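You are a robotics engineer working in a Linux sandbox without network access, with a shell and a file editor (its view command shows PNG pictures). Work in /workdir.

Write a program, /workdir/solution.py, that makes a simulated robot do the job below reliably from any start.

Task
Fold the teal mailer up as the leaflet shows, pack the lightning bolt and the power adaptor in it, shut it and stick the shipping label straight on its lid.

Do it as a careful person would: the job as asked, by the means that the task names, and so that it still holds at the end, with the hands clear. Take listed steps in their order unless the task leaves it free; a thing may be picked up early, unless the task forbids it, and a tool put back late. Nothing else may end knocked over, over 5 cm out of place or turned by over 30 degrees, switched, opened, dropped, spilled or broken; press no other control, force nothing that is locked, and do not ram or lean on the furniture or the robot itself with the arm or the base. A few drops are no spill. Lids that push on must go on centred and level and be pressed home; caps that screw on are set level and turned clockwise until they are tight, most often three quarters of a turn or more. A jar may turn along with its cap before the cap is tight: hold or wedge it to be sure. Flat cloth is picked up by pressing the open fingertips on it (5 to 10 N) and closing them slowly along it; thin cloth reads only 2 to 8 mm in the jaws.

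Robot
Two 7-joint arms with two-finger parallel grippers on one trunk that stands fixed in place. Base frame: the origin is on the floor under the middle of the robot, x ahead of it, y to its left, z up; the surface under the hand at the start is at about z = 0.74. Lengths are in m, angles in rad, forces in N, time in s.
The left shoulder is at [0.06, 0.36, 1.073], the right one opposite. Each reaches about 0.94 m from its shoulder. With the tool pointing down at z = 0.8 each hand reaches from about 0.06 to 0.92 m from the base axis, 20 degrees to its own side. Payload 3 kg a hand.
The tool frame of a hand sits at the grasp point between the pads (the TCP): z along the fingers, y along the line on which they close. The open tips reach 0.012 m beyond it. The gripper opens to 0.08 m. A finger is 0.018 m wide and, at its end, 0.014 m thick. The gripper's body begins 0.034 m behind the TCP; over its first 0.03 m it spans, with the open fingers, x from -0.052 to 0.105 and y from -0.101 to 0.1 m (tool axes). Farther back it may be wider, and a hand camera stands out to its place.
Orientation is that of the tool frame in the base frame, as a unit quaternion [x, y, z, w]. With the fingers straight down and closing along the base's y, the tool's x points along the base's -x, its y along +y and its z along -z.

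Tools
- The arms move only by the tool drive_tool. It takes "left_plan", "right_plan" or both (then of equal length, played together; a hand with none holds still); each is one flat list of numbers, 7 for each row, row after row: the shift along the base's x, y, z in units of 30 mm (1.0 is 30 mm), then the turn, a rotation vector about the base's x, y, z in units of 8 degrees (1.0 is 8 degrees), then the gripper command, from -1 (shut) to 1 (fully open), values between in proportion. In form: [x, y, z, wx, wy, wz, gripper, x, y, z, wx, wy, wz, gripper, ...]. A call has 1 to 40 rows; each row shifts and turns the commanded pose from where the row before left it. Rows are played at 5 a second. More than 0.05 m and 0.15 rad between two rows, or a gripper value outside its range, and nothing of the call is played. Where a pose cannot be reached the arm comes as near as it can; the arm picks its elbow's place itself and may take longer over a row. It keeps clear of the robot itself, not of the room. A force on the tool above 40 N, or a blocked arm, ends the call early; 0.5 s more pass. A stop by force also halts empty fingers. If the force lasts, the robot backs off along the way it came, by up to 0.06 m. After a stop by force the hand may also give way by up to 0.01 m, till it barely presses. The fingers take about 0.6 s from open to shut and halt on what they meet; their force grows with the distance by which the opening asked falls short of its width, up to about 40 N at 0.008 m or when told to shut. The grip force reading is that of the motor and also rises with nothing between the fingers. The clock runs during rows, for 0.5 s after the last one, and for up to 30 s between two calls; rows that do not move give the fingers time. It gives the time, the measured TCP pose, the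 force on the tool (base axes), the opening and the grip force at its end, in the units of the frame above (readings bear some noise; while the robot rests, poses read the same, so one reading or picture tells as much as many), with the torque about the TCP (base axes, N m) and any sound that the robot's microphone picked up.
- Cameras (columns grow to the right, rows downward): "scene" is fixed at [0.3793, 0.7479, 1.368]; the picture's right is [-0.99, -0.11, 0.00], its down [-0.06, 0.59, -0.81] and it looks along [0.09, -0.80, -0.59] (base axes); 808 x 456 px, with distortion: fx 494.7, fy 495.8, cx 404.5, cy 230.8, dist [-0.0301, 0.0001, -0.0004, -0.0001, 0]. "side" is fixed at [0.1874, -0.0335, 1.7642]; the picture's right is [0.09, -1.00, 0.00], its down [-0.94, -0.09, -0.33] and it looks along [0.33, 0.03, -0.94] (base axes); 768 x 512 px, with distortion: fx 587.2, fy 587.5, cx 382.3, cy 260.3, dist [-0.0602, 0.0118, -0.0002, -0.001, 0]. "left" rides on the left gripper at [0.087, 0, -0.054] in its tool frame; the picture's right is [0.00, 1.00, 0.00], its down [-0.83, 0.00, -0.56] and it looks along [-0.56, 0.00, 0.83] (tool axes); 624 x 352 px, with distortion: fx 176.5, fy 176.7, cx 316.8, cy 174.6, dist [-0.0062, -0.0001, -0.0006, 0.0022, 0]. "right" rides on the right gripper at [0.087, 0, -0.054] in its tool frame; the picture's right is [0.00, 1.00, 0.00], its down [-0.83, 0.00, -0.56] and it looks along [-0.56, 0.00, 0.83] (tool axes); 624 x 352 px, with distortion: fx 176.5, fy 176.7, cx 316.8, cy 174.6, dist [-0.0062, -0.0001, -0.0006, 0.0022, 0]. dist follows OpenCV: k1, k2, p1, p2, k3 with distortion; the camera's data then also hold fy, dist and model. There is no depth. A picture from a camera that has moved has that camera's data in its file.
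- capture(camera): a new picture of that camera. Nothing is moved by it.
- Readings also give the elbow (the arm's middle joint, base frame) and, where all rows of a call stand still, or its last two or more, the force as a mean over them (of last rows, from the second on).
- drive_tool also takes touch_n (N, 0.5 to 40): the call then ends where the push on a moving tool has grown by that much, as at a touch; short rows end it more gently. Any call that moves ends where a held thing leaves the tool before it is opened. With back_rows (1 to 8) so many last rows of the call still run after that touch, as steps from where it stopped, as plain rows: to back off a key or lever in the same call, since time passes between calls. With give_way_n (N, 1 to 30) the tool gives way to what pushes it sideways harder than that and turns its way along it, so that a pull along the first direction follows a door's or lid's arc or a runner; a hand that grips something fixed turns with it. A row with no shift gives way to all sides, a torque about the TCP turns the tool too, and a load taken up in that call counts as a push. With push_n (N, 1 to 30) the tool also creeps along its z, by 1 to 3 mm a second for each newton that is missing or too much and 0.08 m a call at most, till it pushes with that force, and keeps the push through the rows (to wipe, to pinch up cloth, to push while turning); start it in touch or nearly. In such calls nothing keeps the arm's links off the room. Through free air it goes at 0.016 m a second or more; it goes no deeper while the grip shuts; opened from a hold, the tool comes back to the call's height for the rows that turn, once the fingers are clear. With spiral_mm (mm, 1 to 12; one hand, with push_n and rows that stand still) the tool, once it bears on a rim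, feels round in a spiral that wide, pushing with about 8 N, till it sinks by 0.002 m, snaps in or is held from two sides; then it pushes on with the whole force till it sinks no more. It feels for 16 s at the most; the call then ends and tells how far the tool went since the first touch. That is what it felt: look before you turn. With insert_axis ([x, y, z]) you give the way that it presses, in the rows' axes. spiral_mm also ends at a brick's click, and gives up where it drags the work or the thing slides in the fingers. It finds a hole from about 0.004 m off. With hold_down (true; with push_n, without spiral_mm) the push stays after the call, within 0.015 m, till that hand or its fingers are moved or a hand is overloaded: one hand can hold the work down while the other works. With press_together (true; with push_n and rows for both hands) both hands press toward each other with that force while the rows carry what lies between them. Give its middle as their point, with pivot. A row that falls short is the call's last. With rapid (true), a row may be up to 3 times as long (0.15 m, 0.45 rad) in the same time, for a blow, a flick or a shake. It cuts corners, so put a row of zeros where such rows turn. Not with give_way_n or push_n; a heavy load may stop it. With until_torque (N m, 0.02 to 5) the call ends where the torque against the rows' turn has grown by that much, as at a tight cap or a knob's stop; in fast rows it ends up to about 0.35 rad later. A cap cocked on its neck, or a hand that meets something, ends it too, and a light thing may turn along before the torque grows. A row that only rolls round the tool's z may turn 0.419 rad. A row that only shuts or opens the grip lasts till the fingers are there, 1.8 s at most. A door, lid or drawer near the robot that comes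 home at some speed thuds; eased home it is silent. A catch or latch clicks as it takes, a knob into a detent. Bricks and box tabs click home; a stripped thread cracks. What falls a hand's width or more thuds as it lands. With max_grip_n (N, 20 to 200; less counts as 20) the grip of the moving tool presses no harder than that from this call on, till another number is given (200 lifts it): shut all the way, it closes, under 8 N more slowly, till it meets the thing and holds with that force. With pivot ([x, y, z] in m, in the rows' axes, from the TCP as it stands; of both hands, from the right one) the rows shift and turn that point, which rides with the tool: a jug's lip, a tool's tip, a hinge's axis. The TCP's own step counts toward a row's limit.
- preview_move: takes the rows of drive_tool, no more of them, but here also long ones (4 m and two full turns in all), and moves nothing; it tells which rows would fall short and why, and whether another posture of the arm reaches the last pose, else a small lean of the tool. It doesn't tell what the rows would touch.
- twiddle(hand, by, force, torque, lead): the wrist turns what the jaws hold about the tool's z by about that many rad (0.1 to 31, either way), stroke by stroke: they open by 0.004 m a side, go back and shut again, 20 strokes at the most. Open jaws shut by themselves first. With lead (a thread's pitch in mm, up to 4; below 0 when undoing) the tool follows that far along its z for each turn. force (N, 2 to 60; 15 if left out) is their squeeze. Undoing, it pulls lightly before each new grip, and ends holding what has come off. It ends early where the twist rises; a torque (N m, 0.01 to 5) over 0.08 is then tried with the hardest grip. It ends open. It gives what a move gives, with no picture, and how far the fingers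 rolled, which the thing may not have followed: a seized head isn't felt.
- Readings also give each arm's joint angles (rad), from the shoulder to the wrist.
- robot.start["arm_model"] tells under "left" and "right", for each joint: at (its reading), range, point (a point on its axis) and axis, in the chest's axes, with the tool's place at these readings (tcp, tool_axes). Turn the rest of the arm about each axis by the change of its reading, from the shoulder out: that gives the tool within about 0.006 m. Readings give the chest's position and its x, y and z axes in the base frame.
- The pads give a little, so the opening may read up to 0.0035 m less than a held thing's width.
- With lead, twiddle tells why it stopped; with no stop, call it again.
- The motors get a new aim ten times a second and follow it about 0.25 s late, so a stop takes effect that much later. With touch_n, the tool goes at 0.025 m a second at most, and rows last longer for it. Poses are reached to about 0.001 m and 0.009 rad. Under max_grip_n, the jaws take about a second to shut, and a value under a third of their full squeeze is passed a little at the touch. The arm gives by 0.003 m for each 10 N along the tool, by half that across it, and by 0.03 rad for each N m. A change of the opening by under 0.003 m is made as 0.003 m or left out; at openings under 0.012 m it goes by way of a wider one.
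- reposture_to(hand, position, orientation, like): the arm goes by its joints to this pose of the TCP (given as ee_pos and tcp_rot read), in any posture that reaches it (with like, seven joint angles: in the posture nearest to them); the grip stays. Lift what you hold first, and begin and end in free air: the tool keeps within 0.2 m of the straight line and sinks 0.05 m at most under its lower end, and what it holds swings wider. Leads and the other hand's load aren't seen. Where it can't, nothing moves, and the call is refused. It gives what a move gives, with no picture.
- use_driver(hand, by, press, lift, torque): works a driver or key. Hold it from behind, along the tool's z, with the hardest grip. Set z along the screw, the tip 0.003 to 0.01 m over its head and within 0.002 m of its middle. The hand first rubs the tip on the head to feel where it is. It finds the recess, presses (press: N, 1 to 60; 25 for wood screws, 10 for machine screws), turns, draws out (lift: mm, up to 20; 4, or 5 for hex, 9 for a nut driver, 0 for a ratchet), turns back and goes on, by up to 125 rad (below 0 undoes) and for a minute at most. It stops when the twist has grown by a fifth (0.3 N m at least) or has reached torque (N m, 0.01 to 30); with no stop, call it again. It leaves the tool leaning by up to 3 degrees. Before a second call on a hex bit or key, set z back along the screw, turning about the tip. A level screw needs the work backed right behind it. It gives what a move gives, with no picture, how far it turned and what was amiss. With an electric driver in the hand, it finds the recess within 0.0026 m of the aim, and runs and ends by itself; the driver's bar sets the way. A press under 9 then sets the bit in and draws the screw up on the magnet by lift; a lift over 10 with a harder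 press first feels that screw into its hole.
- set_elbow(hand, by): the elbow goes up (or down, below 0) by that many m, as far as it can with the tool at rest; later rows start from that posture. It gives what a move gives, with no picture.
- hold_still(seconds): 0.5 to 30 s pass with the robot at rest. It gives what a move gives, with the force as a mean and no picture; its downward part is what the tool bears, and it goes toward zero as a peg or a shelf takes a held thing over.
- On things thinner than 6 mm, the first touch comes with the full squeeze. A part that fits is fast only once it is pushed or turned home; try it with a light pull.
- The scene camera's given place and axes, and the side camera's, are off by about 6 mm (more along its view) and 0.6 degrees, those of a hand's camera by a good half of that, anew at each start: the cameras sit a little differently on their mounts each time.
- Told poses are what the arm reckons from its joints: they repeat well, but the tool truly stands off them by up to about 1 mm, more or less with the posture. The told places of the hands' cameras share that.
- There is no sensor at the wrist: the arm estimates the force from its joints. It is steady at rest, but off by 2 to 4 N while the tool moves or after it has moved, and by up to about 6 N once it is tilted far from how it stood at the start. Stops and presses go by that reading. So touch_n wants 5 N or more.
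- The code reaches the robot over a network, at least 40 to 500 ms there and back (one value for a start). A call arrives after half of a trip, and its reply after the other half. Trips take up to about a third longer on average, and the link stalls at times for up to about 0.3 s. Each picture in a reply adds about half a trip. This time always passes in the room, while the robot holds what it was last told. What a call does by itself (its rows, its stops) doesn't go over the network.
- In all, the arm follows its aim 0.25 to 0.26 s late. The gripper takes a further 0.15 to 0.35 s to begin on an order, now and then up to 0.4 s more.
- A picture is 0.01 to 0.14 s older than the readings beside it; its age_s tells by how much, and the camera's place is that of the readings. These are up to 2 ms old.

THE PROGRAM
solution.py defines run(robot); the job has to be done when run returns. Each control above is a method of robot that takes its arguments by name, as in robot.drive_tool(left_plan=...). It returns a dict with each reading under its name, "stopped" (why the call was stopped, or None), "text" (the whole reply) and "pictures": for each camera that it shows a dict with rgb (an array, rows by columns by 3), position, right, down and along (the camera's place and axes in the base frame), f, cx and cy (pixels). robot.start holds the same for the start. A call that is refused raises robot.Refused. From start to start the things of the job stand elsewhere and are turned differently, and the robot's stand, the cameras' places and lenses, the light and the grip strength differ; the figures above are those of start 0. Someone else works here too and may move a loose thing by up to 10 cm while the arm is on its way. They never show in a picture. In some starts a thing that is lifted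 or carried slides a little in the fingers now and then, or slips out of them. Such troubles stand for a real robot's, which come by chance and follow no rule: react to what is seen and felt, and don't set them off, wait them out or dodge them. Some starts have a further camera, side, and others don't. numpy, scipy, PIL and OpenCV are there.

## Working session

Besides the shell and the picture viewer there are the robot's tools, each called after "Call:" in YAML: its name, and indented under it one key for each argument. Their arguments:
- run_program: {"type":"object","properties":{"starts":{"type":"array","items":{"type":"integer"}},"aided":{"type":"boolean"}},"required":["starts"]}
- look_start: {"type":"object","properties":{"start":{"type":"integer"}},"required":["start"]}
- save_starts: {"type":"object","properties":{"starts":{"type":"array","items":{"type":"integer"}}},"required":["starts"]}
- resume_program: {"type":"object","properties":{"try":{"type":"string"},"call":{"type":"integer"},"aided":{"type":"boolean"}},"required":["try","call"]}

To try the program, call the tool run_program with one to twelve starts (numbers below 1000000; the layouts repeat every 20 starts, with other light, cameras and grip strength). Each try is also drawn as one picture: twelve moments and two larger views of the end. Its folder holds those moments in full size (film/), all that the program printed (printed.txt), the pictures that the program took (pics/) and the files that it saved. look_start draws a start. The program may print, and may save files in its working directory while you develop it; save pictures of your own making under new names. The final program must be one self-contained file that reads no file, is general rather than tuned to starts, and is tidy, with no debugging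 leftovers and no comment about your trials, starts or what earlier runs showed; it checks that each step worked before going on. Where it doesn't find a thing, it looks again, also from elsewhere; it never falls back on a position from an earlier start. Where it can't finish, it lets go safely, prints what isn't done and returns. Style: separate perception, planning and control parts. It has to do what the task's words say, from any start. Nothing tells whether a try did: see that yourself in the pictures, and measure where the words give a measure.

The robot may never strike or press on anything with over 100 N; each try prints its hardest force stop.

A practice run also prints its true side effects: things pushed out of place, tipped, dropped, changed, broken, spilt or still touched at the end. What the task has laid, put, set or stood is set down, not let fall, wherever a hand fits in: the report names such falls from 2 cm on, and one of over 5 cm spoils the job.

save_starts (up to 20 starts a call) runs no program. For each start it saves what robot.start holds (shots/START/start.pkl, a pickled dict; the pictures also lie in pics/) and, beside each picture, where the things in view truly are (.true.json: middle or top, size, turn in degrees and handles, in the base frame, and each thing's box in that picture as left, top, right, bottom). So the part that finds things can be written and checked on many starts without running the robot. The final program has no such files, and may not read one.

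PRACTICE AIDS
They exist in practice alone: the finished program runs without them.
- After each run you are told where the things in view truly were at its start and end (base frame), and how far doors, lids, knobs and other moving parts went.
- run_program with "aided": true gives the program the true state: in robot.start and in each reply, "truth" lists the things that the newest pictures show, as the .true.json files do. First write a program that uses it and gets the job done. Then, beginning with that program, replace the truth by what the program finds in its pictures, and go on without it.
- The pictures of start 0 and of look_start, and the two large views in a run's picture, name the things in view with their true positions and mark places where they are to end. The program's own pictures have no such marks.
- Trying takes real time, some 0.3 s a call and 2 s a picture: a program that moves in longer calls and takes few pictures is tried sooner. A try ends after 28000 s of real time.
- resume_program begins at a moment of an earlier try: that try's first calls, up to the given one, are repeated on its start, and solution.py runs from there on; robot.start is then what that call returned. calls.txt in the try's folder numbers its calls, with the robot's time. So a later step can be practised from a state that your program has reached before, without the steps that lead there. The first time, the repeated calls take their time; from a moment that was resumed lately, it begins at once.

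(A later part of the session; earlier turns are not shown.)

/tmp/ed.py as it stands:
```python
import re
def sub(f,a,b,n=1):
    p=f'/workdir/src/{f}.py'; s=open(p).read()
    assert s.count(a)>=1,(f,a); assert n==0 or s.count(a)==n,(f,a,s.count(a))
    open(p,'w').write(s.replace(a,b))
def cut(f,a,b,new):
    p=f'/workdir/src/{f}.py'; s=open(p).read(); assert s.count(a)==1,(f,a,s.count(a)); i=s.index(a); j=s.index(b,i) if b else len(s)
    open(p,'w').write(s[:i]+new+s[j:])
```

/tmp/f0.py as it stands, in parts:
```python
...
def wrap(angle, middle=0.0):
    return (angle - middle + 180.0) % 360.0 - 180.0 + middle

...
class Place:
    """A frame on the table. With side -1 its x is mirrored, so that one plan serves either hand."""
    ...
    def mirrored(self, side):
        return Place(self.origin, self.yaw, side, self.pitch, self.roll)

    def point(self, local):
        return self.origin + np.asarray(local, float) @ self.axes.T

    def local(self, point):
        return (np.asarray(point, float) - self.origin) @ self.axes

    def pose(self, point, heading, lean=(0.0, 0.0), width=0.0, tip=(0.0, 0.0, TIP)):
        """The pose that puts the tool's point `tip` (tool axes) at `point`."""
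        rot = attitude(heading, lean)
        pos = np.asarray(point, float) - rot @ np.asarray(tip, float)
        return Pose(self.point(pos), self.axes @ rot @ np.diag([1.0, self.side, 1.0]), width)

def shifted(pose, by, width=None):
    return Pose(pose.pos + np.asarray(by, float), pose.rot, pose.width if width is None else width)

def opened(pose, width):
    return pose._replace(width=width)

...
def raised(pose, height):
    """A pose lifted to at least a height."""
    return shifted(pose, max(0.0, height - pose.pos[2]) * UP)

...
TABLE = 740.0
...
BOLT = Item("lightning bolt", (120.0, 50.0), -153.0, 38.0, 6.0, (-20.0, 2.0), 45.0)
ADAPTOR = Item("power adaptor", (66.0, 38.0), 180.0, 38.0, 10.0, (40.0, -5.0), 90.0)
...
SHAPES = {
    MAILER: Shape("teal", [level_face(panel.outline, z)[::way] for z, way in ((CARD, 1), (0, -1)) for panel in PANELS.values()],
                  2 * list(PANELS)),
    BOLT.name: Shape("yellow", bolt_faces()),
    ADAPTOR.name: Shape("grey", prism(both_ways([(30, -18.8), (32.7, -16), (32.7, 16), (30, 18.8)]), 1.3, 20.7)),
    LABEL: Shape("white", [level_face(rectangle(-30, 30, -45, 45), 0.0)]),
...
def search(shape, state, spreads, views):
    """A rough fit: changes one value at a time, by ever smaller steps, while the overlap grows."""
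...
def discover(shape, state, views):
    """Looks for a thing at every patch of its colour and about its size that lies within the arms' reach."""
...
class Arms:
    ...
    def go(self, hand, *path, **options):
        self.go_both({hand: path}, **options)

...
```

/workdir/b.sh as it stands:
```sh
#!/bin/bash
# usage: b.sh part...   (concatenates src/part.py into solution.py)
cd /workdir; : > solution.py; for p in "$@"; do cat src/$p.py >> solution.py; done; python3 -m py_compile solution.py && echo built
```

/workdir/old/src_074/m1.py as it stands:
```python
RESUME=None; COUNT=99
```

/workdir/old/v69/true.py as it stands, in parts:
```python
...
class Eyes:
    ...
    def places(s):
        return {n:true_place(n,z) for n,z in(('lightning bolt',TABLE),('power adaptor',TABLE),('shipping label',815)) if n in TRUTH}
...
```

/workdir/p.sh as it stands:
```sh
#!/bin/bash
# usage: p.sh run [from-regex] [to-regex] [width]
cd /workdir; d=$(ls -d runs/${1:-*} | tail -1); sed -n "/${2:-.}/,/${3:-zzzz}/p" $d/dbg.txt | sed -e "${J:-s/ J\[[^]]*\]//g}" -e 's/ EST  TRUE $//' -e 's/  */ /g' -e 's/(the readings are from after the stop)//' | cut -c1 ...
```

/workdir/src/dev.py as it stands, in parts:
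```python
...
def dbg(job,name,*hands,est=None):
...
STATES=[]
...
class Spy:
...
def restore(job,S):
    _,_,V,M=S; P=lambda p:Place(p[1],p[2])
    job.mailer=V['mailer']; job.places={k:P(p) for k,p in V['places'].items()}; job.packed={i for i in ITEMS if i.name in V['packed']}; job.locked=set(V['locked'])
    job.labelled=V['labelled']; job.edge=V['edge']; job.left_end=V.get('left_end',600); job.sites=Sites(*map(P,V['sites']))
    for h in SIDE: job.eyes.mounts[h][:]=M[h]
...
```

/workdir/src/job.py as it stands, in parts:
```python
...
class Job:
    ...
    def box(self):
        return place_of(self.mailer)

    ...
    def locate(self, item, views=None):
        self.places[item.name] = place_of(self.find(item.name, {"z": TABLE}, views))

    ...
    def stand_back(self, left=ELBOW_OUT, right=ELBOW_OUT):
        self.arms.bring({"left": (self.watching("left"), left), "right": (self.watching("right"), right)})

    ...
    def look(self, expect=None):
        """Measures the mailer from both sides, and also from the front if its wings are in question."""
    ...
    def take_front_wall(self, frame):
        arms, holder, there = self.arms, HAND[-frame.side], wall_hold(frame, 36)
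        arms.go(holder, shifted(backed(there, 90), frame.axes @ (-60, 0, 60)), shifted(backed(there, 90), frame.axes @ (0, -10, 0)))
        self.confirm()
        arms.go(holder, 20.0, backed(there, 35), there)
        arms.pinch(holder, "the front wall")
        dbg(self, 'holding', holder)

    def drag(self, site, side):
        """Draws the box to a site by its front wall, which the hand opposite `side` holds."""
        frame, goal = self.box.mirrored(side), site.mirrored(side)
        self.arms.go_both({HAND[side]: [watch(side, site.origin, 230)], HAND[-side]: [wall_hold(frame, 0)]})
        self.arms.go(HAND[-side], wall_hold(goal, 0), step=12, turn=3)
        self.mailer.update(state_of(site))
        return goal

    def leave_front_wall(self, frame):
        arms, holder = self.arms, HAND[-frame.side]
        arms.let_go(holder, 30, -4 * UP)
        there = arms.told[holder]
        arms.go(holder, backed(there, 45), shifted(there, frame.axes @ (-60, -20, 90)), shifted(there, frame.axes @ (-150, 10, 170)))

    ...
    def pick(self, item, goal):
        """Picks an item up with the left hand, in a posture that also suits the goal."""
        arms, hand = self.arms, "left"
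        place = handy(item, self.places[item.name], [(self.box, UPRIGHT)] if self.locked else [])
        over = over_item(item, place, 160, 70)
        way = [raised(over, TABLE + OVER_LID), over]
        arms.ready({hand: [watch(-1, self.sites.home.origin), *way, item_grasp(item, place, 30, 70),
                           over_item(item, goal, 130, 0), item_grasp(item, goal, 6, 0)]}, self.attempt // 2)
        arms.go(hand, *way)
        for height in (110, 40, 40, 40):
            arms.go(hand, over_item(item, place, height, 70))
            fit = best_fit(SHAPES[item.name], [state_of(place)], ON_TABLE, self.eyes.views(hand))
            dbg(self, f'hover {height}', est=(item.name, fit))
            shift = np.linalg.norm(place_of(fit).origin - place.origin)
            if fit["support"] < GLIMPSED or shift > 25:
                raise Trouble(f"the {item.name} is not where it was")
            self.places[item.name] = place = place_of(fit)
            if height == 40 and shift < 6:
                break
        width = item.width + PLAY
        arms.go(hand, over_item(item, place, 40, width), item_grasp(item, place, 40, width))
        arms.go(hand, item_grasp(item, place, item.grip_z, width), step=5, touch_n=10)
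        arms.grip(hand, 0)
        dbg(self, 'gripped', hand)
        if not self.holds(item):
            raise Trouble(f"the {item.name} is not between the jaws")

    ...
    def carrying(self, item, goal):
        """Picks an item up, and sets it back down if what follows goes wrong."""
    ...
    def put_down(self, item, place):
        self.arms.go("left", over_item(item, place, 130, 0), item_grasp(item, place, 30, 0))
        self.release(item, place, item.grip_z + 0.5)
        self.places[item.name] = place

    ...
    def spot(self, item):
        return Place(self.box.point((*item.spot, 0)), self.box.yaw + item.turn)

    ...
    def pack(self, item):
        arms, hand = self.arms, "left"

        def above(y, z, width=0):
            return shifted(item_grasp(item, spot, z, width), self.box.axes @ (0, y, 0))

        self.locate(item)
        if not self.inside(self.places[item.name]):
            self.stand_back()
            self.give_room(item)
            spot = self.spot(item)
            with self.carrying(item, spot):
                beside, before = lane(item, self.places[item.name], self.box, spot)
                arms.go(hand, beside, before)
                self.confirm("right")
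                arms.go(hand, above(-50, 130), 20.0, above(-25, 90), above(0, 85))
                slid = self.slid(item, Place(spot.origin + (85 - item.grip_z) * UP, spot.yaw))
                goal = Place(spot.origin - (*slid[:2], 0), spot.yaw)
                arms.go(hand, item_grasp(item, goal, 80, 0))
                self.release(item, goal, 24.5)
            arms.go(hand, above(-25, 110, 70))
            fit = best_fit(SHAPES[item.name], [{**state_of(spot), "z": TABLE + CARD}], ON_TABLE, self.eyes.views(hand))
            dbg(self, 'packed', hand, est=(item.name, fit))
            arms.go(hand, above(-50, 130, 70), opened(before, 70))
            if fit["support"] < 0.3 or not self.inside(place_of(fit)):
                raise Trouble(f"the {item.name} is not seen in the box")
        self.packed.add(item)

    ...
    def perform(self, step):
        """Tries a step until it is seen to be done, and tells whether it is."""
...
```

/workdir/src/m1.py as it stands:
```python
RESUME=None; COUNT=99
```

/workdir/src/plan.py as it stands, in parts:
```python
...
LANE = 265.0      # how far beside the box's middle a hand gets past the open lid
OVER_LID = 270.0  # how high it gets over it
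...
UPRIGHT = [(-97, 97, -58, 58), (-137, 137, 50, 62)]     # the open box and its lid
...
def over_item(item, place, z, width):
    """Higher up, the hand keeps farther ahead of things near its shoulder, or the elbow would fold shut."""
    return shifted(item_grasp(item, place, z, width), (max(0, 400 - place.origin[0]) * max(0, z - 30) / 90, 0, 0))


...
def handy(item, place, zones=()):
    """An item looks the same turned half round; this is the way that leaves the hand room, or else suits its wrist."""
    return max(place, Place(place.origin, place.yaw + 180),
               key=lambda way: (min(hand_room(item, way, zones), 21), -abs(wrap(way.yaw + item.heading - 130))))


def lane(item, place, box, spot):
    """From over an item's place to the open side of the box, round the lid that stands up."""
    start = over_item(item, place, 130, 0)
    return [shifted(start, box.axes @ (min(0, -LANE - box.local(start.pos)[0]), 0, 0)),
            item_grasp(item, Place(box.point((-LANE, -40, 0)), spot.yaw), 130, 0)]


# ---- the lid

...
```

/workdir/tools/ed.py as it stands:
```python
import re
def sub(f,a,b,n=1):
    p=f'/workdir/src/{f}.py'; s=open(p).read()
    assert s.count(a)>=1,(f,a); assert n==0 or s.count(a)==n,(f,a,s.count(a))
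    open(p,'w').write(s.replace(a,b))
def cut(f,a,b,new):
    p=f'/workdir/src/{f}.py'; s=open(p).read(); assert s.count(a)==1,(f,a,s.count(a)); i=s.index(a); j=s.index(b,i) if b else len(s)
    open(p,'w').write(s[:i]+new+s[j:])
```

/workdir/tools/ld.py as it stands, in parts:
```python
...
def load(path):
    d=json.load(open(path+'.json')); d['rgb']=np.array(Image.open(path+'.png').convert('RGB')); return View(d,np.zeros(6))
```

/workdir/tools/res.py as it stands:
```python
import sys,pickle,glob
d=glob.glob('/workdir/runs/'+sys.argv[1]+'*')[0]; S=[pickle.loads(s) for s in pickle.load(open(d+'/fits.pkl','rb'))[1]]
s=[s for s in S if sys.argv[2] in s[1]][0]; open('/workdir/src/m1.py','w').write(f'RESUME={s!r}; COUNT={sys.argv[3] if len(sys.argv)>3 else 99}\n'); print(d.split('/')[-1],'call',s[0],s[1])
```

```bash
cd /workdir; cat tools/stops.py; python3 tools/stops.py 107; ./p.sh '107_start414' 'making room 0' 'raising the back' 200; ./p.sh '107_start410' 'packing the light' 'creasing the tuck' 200
```

```text
import sys,pickle,glob,re
for d in sorted(glob.glob('/workdir/runs/'+sys.argv[1]+'*')):
    try: L=pickle.load(open(d+'/log.pkl','rb'))
    except Exception: continue
    D=[l for l in open(d+'/dbg.txt') if re.match(r'\d+ #\d+',l)]
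    def ctx(i):
        step=last=''
        for l in D:
            n=int(re.match(r'\d+ #(\d+)',l).group(1))
            if n>i: break
            t=l.split(' ',2)[2].split(':')[0][:28]
            if t.startswith('===='): step=t[5:]; last=''
            else: last=t[:12]
        return step+' / '+last
    print(d.split('/')[-1], f"{L[-1][2].get('clock')}s", [l.split(' ',2)[2].split(':')[0][:70] for l in D if 'TROUBLE' in l or 'NOT DONE' in l or 'CRASH' in l])
    for i,(n,k,r) in enumerate(L):
        s=r.get('stopped')
        if s and 'touch_n' not in k and not('left the tool' in s and len(sys.argv)<3): print('   ',i,ctx(i),'|',s[:90])
107_start410 Nones ['TROUBLE a hand fell short of its pose', 'TROUBLE the power adaptor is not seen in the box']
107_start413 Nones []
107_start414 Nones ['TROUBLE the power adaptor is not where it was']
    246 rolling the right side  / open | stopped in row 2 (right hand): the force on the tool passed its limit at 40 N (the reading
107_start415 Nones ['TROUBLE a hand fell short of its pose', 'TROUBLE a hand fell short of its pose', 'TROUBLE a hand fell short of its pose', 'TROUBLE a hand fell short of its pose', 'TROUBLE a hand fell short of its pose', 'TROUBLE a hand fell short of its pose', 'TROUBLE a hand fell short of its pose', 'NOT DONE making room']
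21 #16 ==== making room 0:
29 #20 find lightning bolt 0: sup 0.75 at(396,245,-10) err(-2.8,-0.9,1.4)
29 #20 lightning bolt to [660. 300. 740.] -90.0:
42 #25 hover 110: sup 0.78 at(396,245,-10) err(-2.9,-0.7,1.0)
45 #28 hover 40: sup 0.58 at(396,246,-10) err(-3.4,-0.5,0.7)
51 #31 gripped: l[-279.3 65.7 17.7] w40.3 F[-0.1 0.1 1.3] box[0. 2. 1.] -87/0 
59 #35 low: l[-322.1 334. 18.1] w40.2 F[ 1. -0.6 1.2] box[0. 2. 1.] -87/0 
65 #41 find power adaptor 0: sup 0.89 at(557,179,-85) err(-1.5,-0.3,-1.3)
65 #41 power adaptor to [660. 200. 740.] 0.0:
77 #46 hover 110: sup 0.96 at(557,178,-84) err(-1.5,-1.0,-0.0)
80 #49 hover 40: sup 0.22 at(663,86,-50) err(154.7,-106.6,33.4)
80 #49 TROUBLE the power adaptor is not where it was: l[-204.7 225.5 52.9] w69.9 F[0.4 0.5 1.2] r[194.4 38.1 349.6] w0.0 F[-0.1 -1.5 -1. ] box[0. 2. 1.] -87/0 
88 #55 look: sup 1.00 at(342,-37,-87) err(-1.7,0.6,-0.1)
88 #55 ==== making room 1:
94 #59 find power adaptor 0: sup 0.90 at(507,192,-86) err(-0.9,-1.0,-2.7)
94 #59 power adaptor to [660. 200. 740.] 0.0:
106 #64 hover 110: sup 0.94 at(507,192,-83) err(-1.5,-1.4,-0.1)
108 #67 hover 40: sup 0.76 at(507,191,-82) err(-0.6,-1.9,0.8)
114 #70 gripped: l[-221.7 176.1 21.6] w37.4 F[ 0.1 -0. 1.8] box[1. 2. 1.] -87/0 
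122 #74 low: l[-220.8 327.6 21.9] w37.4 F[ 1.1 -0.5 0.9] box[1. 2. 1.] -87/0 
129 #80 look: sup 1.00 at(342,-37,-87) err(-1.7,0.5,-0.1)
129 #80 ==== raising the front wall 0:
145 #87 confirm: sup 0.85 at(343,-38,-87) err(-0.9,0.2,0.1)
156 #92 in: r[ 28.3 -127.1 13.2] w0.0 F[ 0.6 -0.6 -1. ] l[-0.2 21.2 18.2] w39.9 F[-6.3 4. 27.2] box[1. 2. 1.] -87/0 
158 #93 in: r[ 27.8 -126.8 12.3] w0.0 F[ -0.7 -10.4 0.2] l[-0.2 21.1 18.2] w39.9 F[-4. 6.5 26.2] box[1. 2. 1.] -87/0 
159 #94 in: r[ 28.2 -126.5 12.3] w0.0 F[ -1.1 -12.6 0.3] l[-0.1 21.3 18.2] w39.9 F[-3.7 6.9 25.8] box[2. 2. 1.] -87/0 
162 #95 top: r[ 29. -105.2 60.5] w0.0 F[ 0.9 -10.8 5.4] l[ 0.1 21.5 18.2] w39.9 F[-3.4 7.4 25.6] box[2. 2. 1.] -87/0 f=49
163 #99 rest: sup 0.78 at(343,-38,-87) err(-0.8,0.8,0.4) EST f=21 TRUE f=20
174 #101 over: r[ 28.1 -49.9 61.5] w0.0 F[ 0.3 -5.2 3.3] l[ 0.2 21.2 18.2] w39.9 F[-3.2 6.5 26.1] box[2. 2. 1.] -87/0 f=110
189 #109 look: sup 1.00 at(341,-38,-87) err(-1.6,1.2,0.2) EST f=61 TRUE f=61
189 #109 ==== raising the back wall 0:
510 #234 ==== packing the lightning bolt 0:
516 #238 find lightning bolt 0: sup 0.84 at(310,345,-86) err(0.3,-1.4,1.2)
528 #244 hover 110: sup 0.77 at(311,343,-86) err(0.7,-2.8,1.2)
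531 #245 TROUBLE a hand fell short of its pose: l[-335.5 -117.6 88.2] w69.8 F[ 0.2 -0.9 1.3] r[184.6 1.7 330.4] w0.0 F[ 2.3 -0.1 0.6] box[-1. -0. 1.] -90/0 b=89 f=89 l=3
538 #252 look: sup 0.82 at(474,11,-90) err(0.2,-0.6,0.0) EST b=90 f=90 l=3 TRUE b=89 f=89 l=3
538 #252 ==== packing the lightning bolt 1:
544 #256 find lightning bolt 0: sup 0.86 at(310,344,-86) err(0.4,-1.6,1.2)
561 #263 hover 110: sup 0.76 at(311,343,-86) err(0.6,-2.8,1.4)
566 #266 hover 40: sup 0.67 at(311,344,-86) err(0.6,-2.4,1.4)
574 #269 gripped: l[-333.9 -164.1 17.8] w40.0 F[ 1.5 -0. 2.4] box[-1. -0. 1.] -90/0 b=89 f=89 l=3
578 #273 confirm: sup 0.92 at(475,13,-90) err(1.1,0.5,-0.4) EST b=90 f=90 l=3 TRUE b=89 f=89 l=3
582 #276 held [ 3.1 -0.2 -1.8]: l[-20.9 -0.2 97.4] w40.0 F[ 1.4 -1. -0.1] sup 0.60 at(479,31,-45) err(6.3,-2.8,1.0)
588 #279 low: l[-22. -3. 36.4] w40.0 F[1.3 1.2 0.6] box[-1. -0. 1.] -90/0 b=89 f=89 l=3
592 #284 packed: l[-21.1 -24.7 121.6] w70.1 F[ 0.7 1.8 -0.3] sup 0.65 at(473,33,-45) err(1.5,-1.4,0.1)
602 #290 look: sup 0.82 at(474,11,-90) err(0.3,-0.7,0.0) EST b=90 f=90 l=3 TRUE b=89 f=89 l=3
602 #290 ==== packing the power adaptor 0:
608 #294 find power adaptor 0: sup 0.22 at(661,277,-119) err(1.7,-3.1,-28.8)
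612 #298 find power adaptor 1: sup 0.83 at(658,280,-92) err(-0.6,0.0,-2.1)
623 #304 hover 110: sup 0.98 at(659,278,-90) err(-0.2,-2.2,-0.1)
626 #307 hover 40: sup 0.67 at(660,280,-90) err(0.6,-0.5,-0.1)
632 #310 gripped: l[-269. 186.5 22.1] w37.4 F[0.6 1. 1.5] box[-1. -0. 1.] -90/0 b=89 f=89 l=3
637 #314 confirm: sup 0.96 at(475,13,-90) err(0.9,1.2,-0.4) EST b=90 f=90 l=3 TRUE b=89 f=89 l=3
642 #317 held [ 3. 0.3 -0.9]: l[39.9 -6.9 97.3] w37.4 F[-0.4 0.1 -0.6] sup 0.56 at(472,-28,-1) err(4.3,-0.3,-1.0)
647 #320 low: l[40. -9.9 36.9] w37.4 F[0.4 0.3 1.9] box[-1. -0. 1.] -90/0 b=89 f=89 l=3
652 #325 packed: l[ 39.7 -32.1 122.1] w70.4 F[0.9 0.3 0.2] sup 0.12 at(474,-29,45) err(7.8,0.5,45.4)
655 #326 TROUBLE the power adaptor is not seen in the box: l[-265.2 -41.9 142.7] w70.4 F[1.5 0.4 0.7] r[184.9 -0.3 329.9] w0.0 F[ 0.4 -1.3 0.4] box[ 2. -1. 1.] -90/0 b=89 f=89 l=4
663 #332 look: sup 0.83 at(474,9,-90) err(0.9,-0.2,0.4) EST b=90 f=90 l=3 TRUE b=89 f=89 l=4
663 #332 ==== packing the power adaptor 1:
668 #336 find power adaptor 0: sup 0.66 at(466,-29,-176) err(-0.1,-0.2,4.5)
674 #340 look: sup 0.88 at(474,8,-90) err(1.1,-0.6,0.5) EST b=90 f=90 l=3 TRUE b=89 f=89 l=4
674 #340 ==== creasing the tuck flap 0:
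```

```bash
cd /workdir; cat > /tmp/e2.py <<'P'
exec(open('tools/ed.py').read())
cut('plan', 'def lane(item, place, box, spot):', '# ---- the lid', '''def beside_lid(box, pose):
    """A pose moved out to the left as far as the hand needs to get past the lid that stands up."""
    return shifted(pose, box.axes @ (min(0, -LANE - box.local(pose.pos)[0]), 0, 0))


''')
sub('job', '''        place = handy(item, self.places[item.name], [(self.box, UPRIGHT)] if self.locked else [])
        over = over_item(item, place, 160, 70)
        way = [raised(over, TABLE + OVER_LID), over]
''', '''        place = handy(item, self.places[item.name], [(self.box, UPRIGHT)] if self.locked else [])
        over = over_item(item, place, 160, 70)
        way = [beside_lid(self.box, over), over] if self.locked else [over]
''')
sub('job', '''                beside, before = lane(item, self.places[item.name], self.box, spot)
                arms.go(hand, beside, before)
''', '''                arms.go(hand, beside_lid(self.box, arms.told[hand]), outside)
''')
sub('job', '''            spot = self.spot(item)
            with self.carrying(item, spot):''', '''            spot = self.spot(item)
            outside = beside_lid(self.box, above(-40, 130))
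            with self.carrying(item, spot):''')
sub('job', "opened(before, 70))", "opened(outside, 70))")
P
python3 /tmp/e2.py; python3 tools/res.py 107_start413 'packing the power'; cat > src/t6.py <<'P'

def run(robot):
    job=Job(Spy(robot))
    try:
        steps=job.steps(); restore(job,RESUME); steps=steps[[s.name for s in steps].index(RESUME[1][5:-2]):]
        job.locate(ADAPTOR); job.stand_back()
        goal=handy(ADAPTOR,Place(job.box.point((*AT[:2],0))+(0,90,0),AT[2]))
        with job.carrying(ADAPTOR,goal): job.put_down(ADAPTOR,goal)
        job.stand_back(); job.take_front_wall(job.box.mirrored(-1))
        job.leave_front_wall(job.drag(Place(job.box.origin+(0,90,0),job.box.yaw),-1)); job.look()
        for step in steps[:COUNT]:
            if not job.perform(step): print('NOT DONE',step.name); dbg(job,'NOT DONE '+step.name); break
        dbg(job,'end','left','right')
    except Exception: print("CRASH"); dbg(job,"CRASH "+traceback.format_exc()[-400:])
    finally:
        pickle.dump(LOG,open('log.pkl','wb')); pickle.dump((FITS,STATES,job.eyes.mounts),open('fits.pkl','wb'))
AT=(-150,75,-90)
P
./b.sh geo card see plan ctl job dev m1 t6
```

```text
107_start413 call 314 ==== packing the power adaptor 0
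built
```

Call:
resume_program:
  try: "107_start413"
  call: 314
  aided: true

```text
start 413: the program ran to its end; ended at 1151 s after 277 calls; force stops 0; side effects: none; picture: runs/108_start413/film.png
truly, at the start (base frame, m): teal mailer middle [0.335, -0.046, 0.741], turned -76.0 degrees; lightning bolt middle [0.588, 0.245, 0.748], turned 178.0 degrees; teal mailer inside top [0.339, -0.045, 0.743], turned -76.0 degrees; power adaptor middle [0.417, 0.265, 0.751], turned 141.0 degrees; shipping label middle [0.457, -0.395, 0.815], turned -69.0 degrees; label feeder middle [0.492, -0.381, 0.777], turned -69.0 degrees; teal mailer right back ear middle [0.446, -0.138, 0.741], turned to 0.0 degrees (shut 90.0, open 0.0); pink neon reel middle [0.775, 0.33, 0.758], turned 12.0 degrees; teal mailer right inner wall middle [0.38, -0.235, 0.741], turned to 0.0 degrees (shut 90.0, open 0.0); teal mailer right lid wing middle [0.529, -0.108, 0.741], turned to 0.0 degrees (shut 90.0, open 0.0); teal mailer right wall top middle [0.372, -0.202, 0.741], turned to 0.0 degrees (shut 90.0, open 0.0); teal mailer right outer wall middle [0.364, -0.168, 0.741], turned to -0.0 degrees (shut 90.0, open 0.0); teal mailer left lid wing middle [0.48, 0.097, 0.741], turned to 0.0 degrees (shut 90.0, open 0.0); teal mailer back wall middle [0.421, -0.026, 0.741], turned to -0.0 degrees (shut 90.0, open 0.0); teal mailer lid middle [0.505, -0.005, 0.741], turned to -0.0 degrees (shut 90.0, open 0.0); teal mailer left back ear middle [0.392, 0.086, 0.741], turned to 0.0 degrees (shut 90.0, open 0.0)
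truly, at the end (base frame, m): teal mailer middle [0.485, 0.05, 0.741], turned -94.0 degrees; lightning bolt middle [0.482, 0.072, 0.751], turned 132.0 degrees; teal mailer inside top [0.489, 0.05, 0.743], turned -94.0 degrees; power adaptor middle [0.474, 0.012, 0.754], turned 176.0 degrees; shipping label middle [0.487, 0.029, 0.806], turned -93.0 degrees; teal mailer left wall top middle [0.49, 0.14, 0.805], turned to 87.0 degrees (shut 90.0, open 0.0); teal mailer right wall top middle [0.479, -0.04, 0.804], turned to 90.7 degrees (shut 90.0, open 0.0); teal mailer left lid wing middle [0.49, 0.132, 0.781], turned to 91.5 degrees (shut 90.0, open 0.0); teal mailer right lid wing middle [0.48, -0.03, 0.781], turned to 92.9 degrees (shut 90.0, open 0.0); teal mailer left outer wall middle [0.49, 0.144, 0.773], turned to 89.6 degrees (shut 90.0, open 0.0); teal mailer right outer wall middle [0.479, -0.043, 0.773], turned to 89.6 degrees (shut 90.0, open 0.0); teal mailer left inner wall middle [0.49, 0.137, 0.774], turned to 92.3 degrees (shut 90.0, open 0.0); teal mailer right inner wall middle [0.479, -0.036, 0.773], turned to 88.7 degrees (shut 90.0, open 0.0); teal mailer left front ear middle [0.458, 0.142, 0.772], turned to 89.5 degrees (shut 90.0, open 0.0); teal mailer right back ear middle [0.51, -0.041, 0.771], turned to 89.5 degrees (shut 90.0, open 0.0); teal mailer left back ear middle [0.521, 0.138, 0.771], turned to 89.5 degrees (shut 90.0, open 0.0)
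truly, parts that move: teal mailer right back ear turns from 90 (shut) to 0 (open) degrees: 0 at the start, -15 to 151.1 on the way, 89.5 at the end; teal mailer right inner wall turns from 90 (shut) to 0 (open) degrees: 0 at the start, -0.1 to 95.8 on the way, 88.7 at the end; teal mailer right lid wing turns from 90 (shut) to 0 (open) degrees: 0 at the start, -0.5 to 161.3 on the way, 92.9 at the end; teal mailer right wall top turns from 90 (shut) to 0 (open) degrees: 0 at the start, -0.3 to 99 on the way, 90.7 at the end; teal mailer right outer wall turns from 90 (shut) to 0 (open) degrees: -0 at the start, -2.3 to 90.1 on the way, 89.6 at the end; teal mailer left lid wing turns from 90 (shut) to 0 (open) degrees: 0 at the start, -38 to 158.8 on the way, 91.5 at the end; teal mailer back wall turns from 90 (shut) to 0 (open) degrees: -0 at the start, -0.3 to 143.3 on the way, 90.7 at the end; teal mailer lid turns from 90 (shut) to 0 (open) degrees: -0 at the start, -0 to 89.8 on the way, 89.6 at the end
```

```bash
cd /workdir; ./p.sh '108_start413' '.' 'creasing the tuck' 200
```

```text
660 #5 find power adaptor 0: sup 0.28 at(707,219,-184) err(21.0,-1.0,-4.0)
665 #9 find power adaptor 1: sup 0.66 at(688,221,-7) err(2.2,0.6,-6.8)
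678 #15 hover 110: sup 0.78 at(689,221,0) err(3.0,1.2,0.1)
680 #18 hover 40: sup 0.46 at(690,221,1) err(3.6,1.5,0.6)
686 #21 gripped: l[-213.8 208.7 22.6] w37.8 F[-2.7 -0.3 -0.8] box[ 0. -2. 1.] -90/0 b=89 l=4
694 #25 low: l[-241.5 73.1 26.1] w37.5 F[-3.5 0.1 0.2] box[ 0. -2. 1.] -90/0 b=89 l=4
702 #32 confirm: sup 0.57 at(476,11,-91) err(2.1,0.8,-0.6) EST b=90 f=90 l=4 TRUE b=89 f=89 l=4
707 #34 holding: r[ 63. -60.5 53.3] w2.8 F[ 1.2 0.5 -0.1] box[ 0. -0. 5.] -91/3 b=89 f=89 l=4
718 #44 look: sup 0.86 at(478,99,-91) err(1.6,0.4,0.3) EST b=90 f=90 l=4 TRUE b=89 f=89 l=4
718 #44 ==== packing the power adaptor 0:
724 #48 find power adaptor 0: sup 0.37 at(549,251,-104) err(-3.1,-1.8,-14.1)
728 #52 find power adaptor 1: sup 0.43 at(553,254,-93) err(1.0,0.7,-3.0)
733 #56 find power adaptor 2: sup 0.68 at(553,252,-91) err(0.9,-1.0,-1.2)
740 #57 room [477.6 59.4 740. ]:
742 #61 confirm: sup 0.59 at(478,100,-91) err(1.6,0.5,0.3) EST b=90 f=90 l=4 TRUE b=89 f=89 l=4
747 #63 holding: r[ 63.7 -60.1 53.8] w2.8 F[ 0.1 0.3 -1.4] box[0. 0. 5.] -91/3 b=89 f=89 l=4
757 #73 look: sup 0.81 at(479,60,-91) err(1.7,0.5,0.1) EST b=90 f=90 l=4 TRUE b=89 f=89 l=4
763 #77 find power adaptor 0: sup 0.85 at(554,252,-91) err(1.8,-0.7,-1.0)
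774 #83 hover 110: sup 0.91 at(554,251,-90) err(1.6,-1.8,0.3)
777 #86 hover 40: sup 0.58 at(555,252,-90) err(2.5,-0.6,0.0)
785 #89 gripped: l[-195.6 73.2 22.3] w37.8 F[-3. -1.7 0.8] box[ 1. -2. 1.] -91/0 b=89 f=89 l=4
790 #93 confirm: sup 0.90 at(479,61,-91) err(2.2,1.6,-0.2) EST b=90 f=90 l=4 TRUE b=89 f=89 l=4
794 #96 held [ 5.7 1.8 -7.2]: l[38.9 -5.9 96.7] w37.5 F[-2.2 -1. 0.4] sup 0.54 at(479,21,-2) err(5.8,0.4,-1.2)
799 #99 low: l[ 40.7 -11.5 36.1] w37.5 F[-4.3 -1.2 -0.9] box[ 1. -2. 1.] -91/0 b=89 f=89 l=4
804 #104 packed: l[ 38.6 -30.4 122. ] w69.4 F[-0.8 -0.2 -0.4] sup 0.53 at(488,18,1) err(19.8,0.8,2.2)
812 #109 look: sup 0.88 at(478,55,-91) err(2.1,0.4,-0.5) EST b=90 f=90 l=4 TRUE b=89 f=89 l=4
812 #109 ==== creasing the tuck flap 0:
822 #115 confirm: sup 0.72 at(478,57,-90) err(2.2,2.1,-0.3) EST b=90 f=90 l=4 TRUE b=89 f=89 l=4
846 #121 tuck: l[-63.7 17.2 147.9] w2.8 F[-2.4 -1.1 1.2] r[ 48.9 -101.8 74.2] w79.8 F[ 1.7 0.8 21. ] box[0. 3. 2.] -93/0 b=89 f=90 lw=-38 l=8 t=120
865 #131 look: sup 0.74 at(483,55,-93) err(2.0,-0.1,-0.3) EST b=90 f=90 l=5 t=68 TRUE b=89 f=90 lw=-19 l=4 t=68
865 #131 ==== creasing the left wing 0:
870 #135 confirm: sup 0.68 at(483,56,-93) err(1.8,1.4,-0.2) EST b=90 f=90 l=5 t=68 TRUE b=89 f=90 lw=-19 l=4 t=68
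895 #144 wing: l[-85.4 -3.3 135. ] w45.6 F[-5.1 -0.5 1.7] r[ 49.2 -103.9 74. ] w80.0 F[ 3.7 -0.4 21.4] box[1. 0. 1.] -93/0 b=89 f=91 lw=97 l=4 t=68
910 #155 look: sup 0.88 at(486,54,-93) err(2.6,-0.1,-0.3) EST b=90 f=90 lw=54 l=6 t=67 TRUE b=90 f=90 lw=54 l=4 t=67
910 #155 ==== creasing the right wing 0:
917 #159 confirm: sup 0.69 at(485,52,-93) err(2.2,-1.6,-0.2) EST b=90 f=90 lw=54 l=6 t=67 TRUE b=90 f=90 lw=54 l=4 t=67
944 #168 wing: r[ 86. -2.9 134. ] w45.6 F[ 1.6 0.3 -0.5] l[ -48.3 -103.7 74.2] w79.8 F[-4. -0.8 20.8] box[ 1. -1. 2.] -92/0 b=90 f=91 lw=54 l=5 rw=98 t=67
957 #179 look: sup 0.87 at(487,53,-92) err(2.4,0.0,-0.5) EST b=90 f=90 lw=54 l=5 rw=55 t=66 TRUE b=90 f=90 lw=54 l=4 rw=54 t=66
957 #179 ==== squaring the wings 0:
970 #184 confirm: sup 0.69 at(487,53,-92) err(2.0,-0.4,-0.2) EST b=90 f=90 lw=54 l=5 rw=55 t=66 TRUE b=90 f=90 lw=54 l=4 rw=54 t=66
981 #187 flat: l[-68.4 48.9 140.4] w12.9 F[-5.8 1.4 -0.6] r[ 70.8 48.3 138.6] w12.0 F[ 3.5 -1. -1.1] box[ 2. -2. 1.] -93/0 b=90 f=90 lw=159 rw=161 t=66
999 #196 look: sup 0.87 at(491,51,-93) err(2.1,0.1,-0.3) EST b=90 f=90 lw=93 l=4 rw=93 t=66 TRUE b=90 f=90 lw=92 l=3 rw=93 t=66
999 #196 ==== shutting the lid 0:
1012 #203 confirm: sup 0.88 at(490,51,-93) err(0.6,0.1,-0.1) EST b=90 f=90 lw=93 l=4 rw=93 t=66 TRUE b=90 f=90 lw=92 l=3 rw=93 t=66
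1025 #206 tucked: r[ 0.3 -17.9 90. ] w61.9 F[2.2 0.3 3.4] box[ 0. -5. 1.] -93/0 b=91 f=90 lw=92 l=60 rw=93 t=121
1030 #207 down: r[ 0.6 -27. 83.1] w78.7 F[ 0.5 -0.2 7. ] box[ 0. -6. 1.] -94/0 b=91 f=89 lw=92 l=87 rw=93 t=92
1036 #210 pressed: r[ 0.6 -34.9 77.6] w0.0 F[ 2.8 -0.5 11.6] box[ 0. -6. 1.] -94/0 b=91 f=89 lw=92 l=89 rw=93 t=90
1041 #215 look: sup 0.91 at(486,51,-94) err(1.3,0.1,0.4) EST b=90 f=90 lw=93 l=120 rw=93 t=109 TRUE b=91 f=89 lw=92 l=89 rw=93 t=90
1041 #215 ==== laying the label on 0:
1041 #215 label heading 0 0.21 [-2.1 1.4 1.7 2.8 -1.8 0.6 -1.1]:
1048 #219 label [-1. -0.2 0. ] [-68.6 0. 0. ]: sup 0.95 at(458,-394,-69) err(0.8,0.7,0.4)
1051 #222 label [-0.3 -0.2 0. ] [-68.6 0. 0. ]: sup 0.82 at(457,-394,-69) err(0.5,0.9,0.4)
1057 #223 at label: r[460.5 -31.1 94.3] w25.5 F[ 1.2 -0.7 -2.4] box[ 0. -1. 1.] -94/0 b=91 f=89 lw=92 l=89 rw=93 t=90
1058 #224 pinched: r[460.2 -31. 95.2] w0.3 F[ 0.2 -0.9 -3.3] box[ 0. -1. 1.] -94/0 b=91 f=89 lw=92 l=89 rw=93 t=90
1065 #228 label [-15. 24.4 0. ] [-68.4 0. 0. ]: sup 0.23 at(475,-371,-68) err(-16.3,10.8,-0.4)
1065 #230 confirm: sup 0.98 at(486,51,-94) err(0.6,-0.4,0.3) EST b=90 f=90 lw=93 l=120 rw=93 t=109 TRUE b=91 f=89 lw=92 l=89 rw=93 t=90
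1078 #232 laid: r[ 20.4 -33.9 91.3] w0.3 F[ 2.1 -1.3 -2.6] box[ 1. -2. 1.] -93/0 b=91 f=89 lw=92 l=89 rw=93 t=90
1086 #234 pinned: r[ 20.5 -33.4 91.8] w0.3 F[ 0.7 -0.4 -4.1] l[20. 35.8 81.6] w0.0 F[-2.3 -4.5 10.9] box[ 1. -2. 1.] -94/0 b=91 f=89 lw=92 l=89 rw=93 t=90
1101 #242 look: sup 0.87 at(486,50,-94) err(2.2,0.5,0.5) EST b=90 f=90 lw=93 l=120 rw=93 t=109 TRUE b=91 f=89 lw=92 l=90 rw=93 t=90
1101 #242 ==== pressing the label on 0:
1101 #245 label [1.4 1.9 0. ] [-93.4 0. 0. ]: sup 1.00 at(488,29,-93) err(0.8,-0.1,-0.4)
1110 #248 dab: r[ 6.3 35.7 78.8] w0.0 F[ 4. -1. 8.9] box[ 1. -2. 1.] -94/0 b=91 f=89 lw=92 l=90 rw=93 t=90
1114 #251 dab: r[36.6 34.6 78.7] w0.0 F[2.2 0.5 9. ] box[ 1. -2. 1.] -94/0 b=91 f=89 lw=92 l=90 rw=93 t=90
1119 #254 dab: r[ 5.3 14.2 78.5] w0.0 F[ 3.2 -2. 9.3] box[ 1. -2. 1.] -94/0 b=91 f=89 lw=92 l=90 rw=93 t=90
1124 #257 dab: r[37.6 14.3 78.5] w0.0 F[ 5.1 -0.5 9.8] box[ 1. -2. 1.] -94/0 b=91 f=89 lw=92 l=90 rw=93 t=90
1128 #260 dab: r[ 5. -8.7 78.2] w0.0 F[ 4.6 -0.7 9.6] box[ 1. -1. 1.] -94/0 b=91 f=89 lw=92 l=90 rw=93 t=90
1133 #263 dab: r[37.6 -7.7 78.4] w0.0 F[ 2.8 -2.7 8.8] box[ 1. -1. 1.] -94/0 b=91 f=89 lw=92 l=90 rw=93 t=90
1138 #266 dab: r[ 5.8 -29.3 78.2] w0.0 F[2.4 1. 8.3] box[ 1. -1. 1.] -94/0 b=91 f=89 lw=92 l=90 rw=93 t=90
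1142 #269 dab: r[ 37.5 -28.6 78.3] w0.0 F[2.5 0.5 7. ] box[ 1. -1. 1.] -94/0 b=91 f=89 lw=92 l=90 rw=93 t=90
1146 #274 label [1.2 2.1 0. ] [-93.3 0. 0. ]: sup 1.00 at(488,29,-93) err(1.0,0.1,-0.3)
1149 #278 look: sup 0.92 at(486,51,-94) err(1.4,0.9,0.5) EST b=90 f=90 lw=93 l=120 rw=93 t=109 TRUE b=91 f=89 lw=92 l=90 rw=93 t=90
1149 #278 end: l[-184.4 -10.9 330.1] w0.0 F[-1.3 -1.7 -0.8] r[185.3 11.3 330. ] w0.0 F[-1.8 0.3 -1.5] box[ 1. -1. 1.] -94/0 b=91 f=89 lw=92 l=90 rw=93 t=90
```

```bash
cd /workdir; ls runs/108_start413/pics | head -40; cat tools/sheet.py
```

```text
361_left.json
361_left.png
364_right.json
364_right.png
365_left.json
365_left.png
368_right.json
368_right.png
369_left.json
369_left.png
375_left.json
375_left.png
378_left.json
378_left.png
392_right.json
392_right.png
393_left.json
393_left.png
404_right.json
404_right.png
405_left.json
405_left.png
409_right.json
409_right.png
410_left.json
410_left.png
413_right.json
413_right.png
414_left.json
414_left.png
417_right.json
417_right.png
418_left.json
418_left.png
422_right.json
422_right.png
423_left.json
423_left.png
434_right.json
434_right.png
import sys,json
from PIL import Image,ImageDraw
run=sys.argv[1]; names=sys.argv[2:]; cols=3; w,h=468,264
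W=Image.new('RGB',(cols*w,-(-len(names)//cols)*h))
for i,n in enumerate(names):
    p=f'/workdir/runs/{run}/pics/{n}'; m=Image.open(p+'.png').convert('RGB').resize((w,h)); d=json.load(open(p+'.json'))
    ImageDraw.Draw(m).text((3,3),n+' '+str([round(x*1000) for x in d['position']]),fill=(255,255,0)); W.paste(m,(i%cols*w,i//cols*h))
W.save('/workdir/view/sheet.png')
```

```bash
cd /workdir; python3 tools/sheet.py 108_start413 365_left 369_left 364_right 410_left 414_left 418_left; cat tools/ld.py
```

```text
import json,sys
from PIL import Image
for f in 'geo card see plan'.split(): exec(open(f'/workdir/src/{f}.py').read())
def load(path):
    d=json.load(open(path+'.json')); d['rgb']=np.array(Image.open(path+'.png').convert('RGB')); return View(d,np.zeros(6))
```

View /workdir/view/sheet.png

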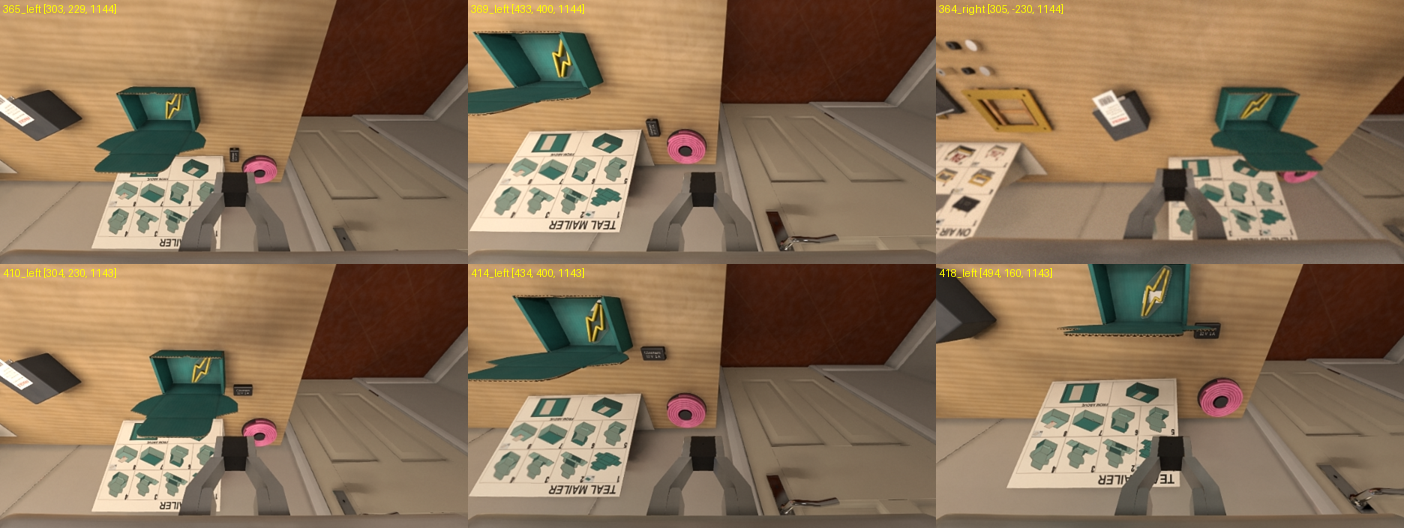

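```bash
cd /workdir; cat > tools/findeval.py <<'P'
exec(open('/workdir/tools/ld.py').read())
import glob,pickle,re
from multiprocessing import Pool
def cases(d):
    F,S,M=pickle.load(open(d+'/fits.pkl','rb')); L=pickle.load(open(d+'/log.pkl','rb'))
    caps=[i for i,l in enumerate(L) if l[0]=='capture']; pics=sorted([p[:-4] for p in glob.glob(d+'/pics/*.png') if '/000_' not in p],key=lambda p:int(re.search(r'(\d+)_[a-z]+$',p)[1]))
    pics=pics[-len(caps):]
    for n,name,what,s,T in F:
        if name.startswith('find') and what in (BOLT.name,ADAPTOR.name) and n>20 and what in T:
            k=max(j for j,i in enumerate(caps) if i<n); yield d,n,name,what,s,T[what],pics[k-1:k+1],M
def ev(c):
    d,n,name,what,s,t,pics,M=c; V={}
    for p in pics: v=load(p); h=p.split('_')[-1]; v.mount=M[h]; V[h]=v
    f=discover(SHAPES[what],{'z':TABLE},[V['left']])
    e=lambda s:(np.hypot(s['x']-t['centre'][0]*1000,s['y']-t['centre'][1]*1000) if 'x' in s else 999,(wrap(s.get('yaw',0)-t['yaw'])+90)%180-90)
    return f"{d[-12:]} {name[5:]:18} both {s['support']:.2f} {e(s)[0]:4.0f} {e(s)[1]:4.0f} | left {f['support']:.2f} {e(f)[0]:4.0f} {e(f)[1]:4.0f}",s['support'],f['support'],e(s),e(f)
C=[c for pat in sys.argv[1:] for d in sorted(glob.glob('/workdir/runs/'+pat+'*')) if glob.glob(d+'/fits.pkl') for c in cases(d)]
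with Pool(2) as p: R=p.map(ev,C)
for r in R:
    if min(r[1:3])<0.66 or r[4][0]>6 or abs(r[4][1])>7: print(r[0])
print(len(R),np.median([r[1] for r in R]),np.median([r[2] for r in R]))
P
time python3 tools/findeval.py 108 107 102 080 2>&1 | tail -60
```

```text
108_start413 power adaptor 0    both 0.37    4  -14 | left 0.97    1   -1
108_start413 power adaptor 1    both 0.43    1   -3 | left 0.80    1    3
107_start410 power adaptor 0    both 0.22    4  -29 | left 0.82    2   -9
107_start410 power adaptor 0    both 0.66    0    4 | left 0.76    3    7
107_start413 lightning bolt 0   both 0.45    1   -2 | left 0.65    2    1
107_start413 power adaptor 0    both 0.15    5   41 | left 0.58   21   -1
107_start413 power adaptor 1    both 0.69    3   -5 | left 0.80  510   31
107_start414 lightning bolt 0   both 0.44    3   -7 | left 0.72    3   -0
107_start414 power adaptor 0    both 0.34    3  -11 | left 0.92    4   -4
107_start415 power adaptor 0    both 0.33    2  -12 | left 0.00  999  -58
107_start415 power adaptor 0    both 0.31    2  -13 | left 0.00  999  -58
107_start415 power adaptor 0    both 0.44    2    1 | left 0.00  999  -58
107_start415 power adaptor 0    both 0.34    2  -11 | left 0.00  999  -58
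107_start415 power adaptor 0    both 0.49    2   -7 | left 0.00  999  -58
107_start415 power adaptor 0    both 0.33    3  -15 | left 0.00  999  -58
107_start415 power adaptor 0    both 0.36    2  -13 | left 0.00  999  -58
102_start306 lightning bolt 0   both 0.35    0    6 | left 0.67    1    4
102_start306 power adaptor 0    both 0.50    4  -12 | left 0.67    1  -13
102_start310 power adaptor 0    both 0.41    2    4 | left 0.58    1   17
102_start313 lightning bolt 0   both 0.76    2    0 | left 0.00  999    0
102_start313 power adaptor 0    both 0.30  140  -49 | left 0.91    2    3
102_start313 power adaptor 0    both 0.23    3  -61 | left 0.96    1    5
102_start313 power adaptor 0    both 0.38    1    5 | left 0.91    2    3
102_start313 power adaptor 0    both 0.22  160   84 | left 0.91    1    6
102_start313 power adaptor 0    both 0.26  155  -84 | left 1.00    1    5
102_start313 power adaptor 0    both 0.25  154  -79 | left 0.92    1   -4
102_start313 power adaptor 0    both 0.16   16  -81 | left 0.95    2    2
102_start317 lightning bolt 0   both 0.59    4   -2 | left 0.87    3   -1
102_start317 power adaptor 0    both 0.83    2   -6 | left 0.79    4   14
s/080_start0 power adaptor 0    both 0.84    0    8 | left 0.52    3   13
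/080_start10 power adaptor 0    both 0.41    1    7 | left 1.00    1   -0
/080_start12 power adaptor 0    both 0.48    5  -13 | left 0.42    3  -25
/080_start13 power adaptor 0    both 0.28    3   14 | left 0.92    3    1
/080_start14 lightning bolt 0   both 0.50    1    1 | left 0.00  999   11
/080_start14 power adaptor 0    both 0.94    1   -4 | left 0.74    1    9
/080_start14 lightning bolt 0   both 0.49    1   -2 | left 0.80    1   -2
/080_start14 power adaptor 0    both 0.42    2    1 | left 0.50  268   17
/080_start14 power adaptor 1    both 0.91    1    3 | left 0.70    1  -12
/080_start15 lightning bolt 0   both 0.48 1095   52 | left 0.70    2   -2
/080_start15 power adaptor 0    both 0.73    3    6 | left 0.89    3   -8
/080_start16 lightning bolt 0   both 0.58    2   -2 | left 0.67    1   -1
/080_start18 lightning bolt 0   both 0.44    4    2 | left 0.24   16   32
/080_start19 power adaptor 0    both 0.56    3  -11 | left 0.92    3   -7
s/080_start5 lightning bolt 0   both 0.58    1    0 | left 0.24  842  -74
s/080_start5 lightning bolt 0   both 0.48  923   -4 | left 0.50  924   -4
s/080_start5 power adaptor 0    both 0.42    5    3 | left 0.93    4    3
101 0.7777777777777778 0.8611111111111112
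real	0m13.693s
user	0m25.177s
sys	0m0.516s
```

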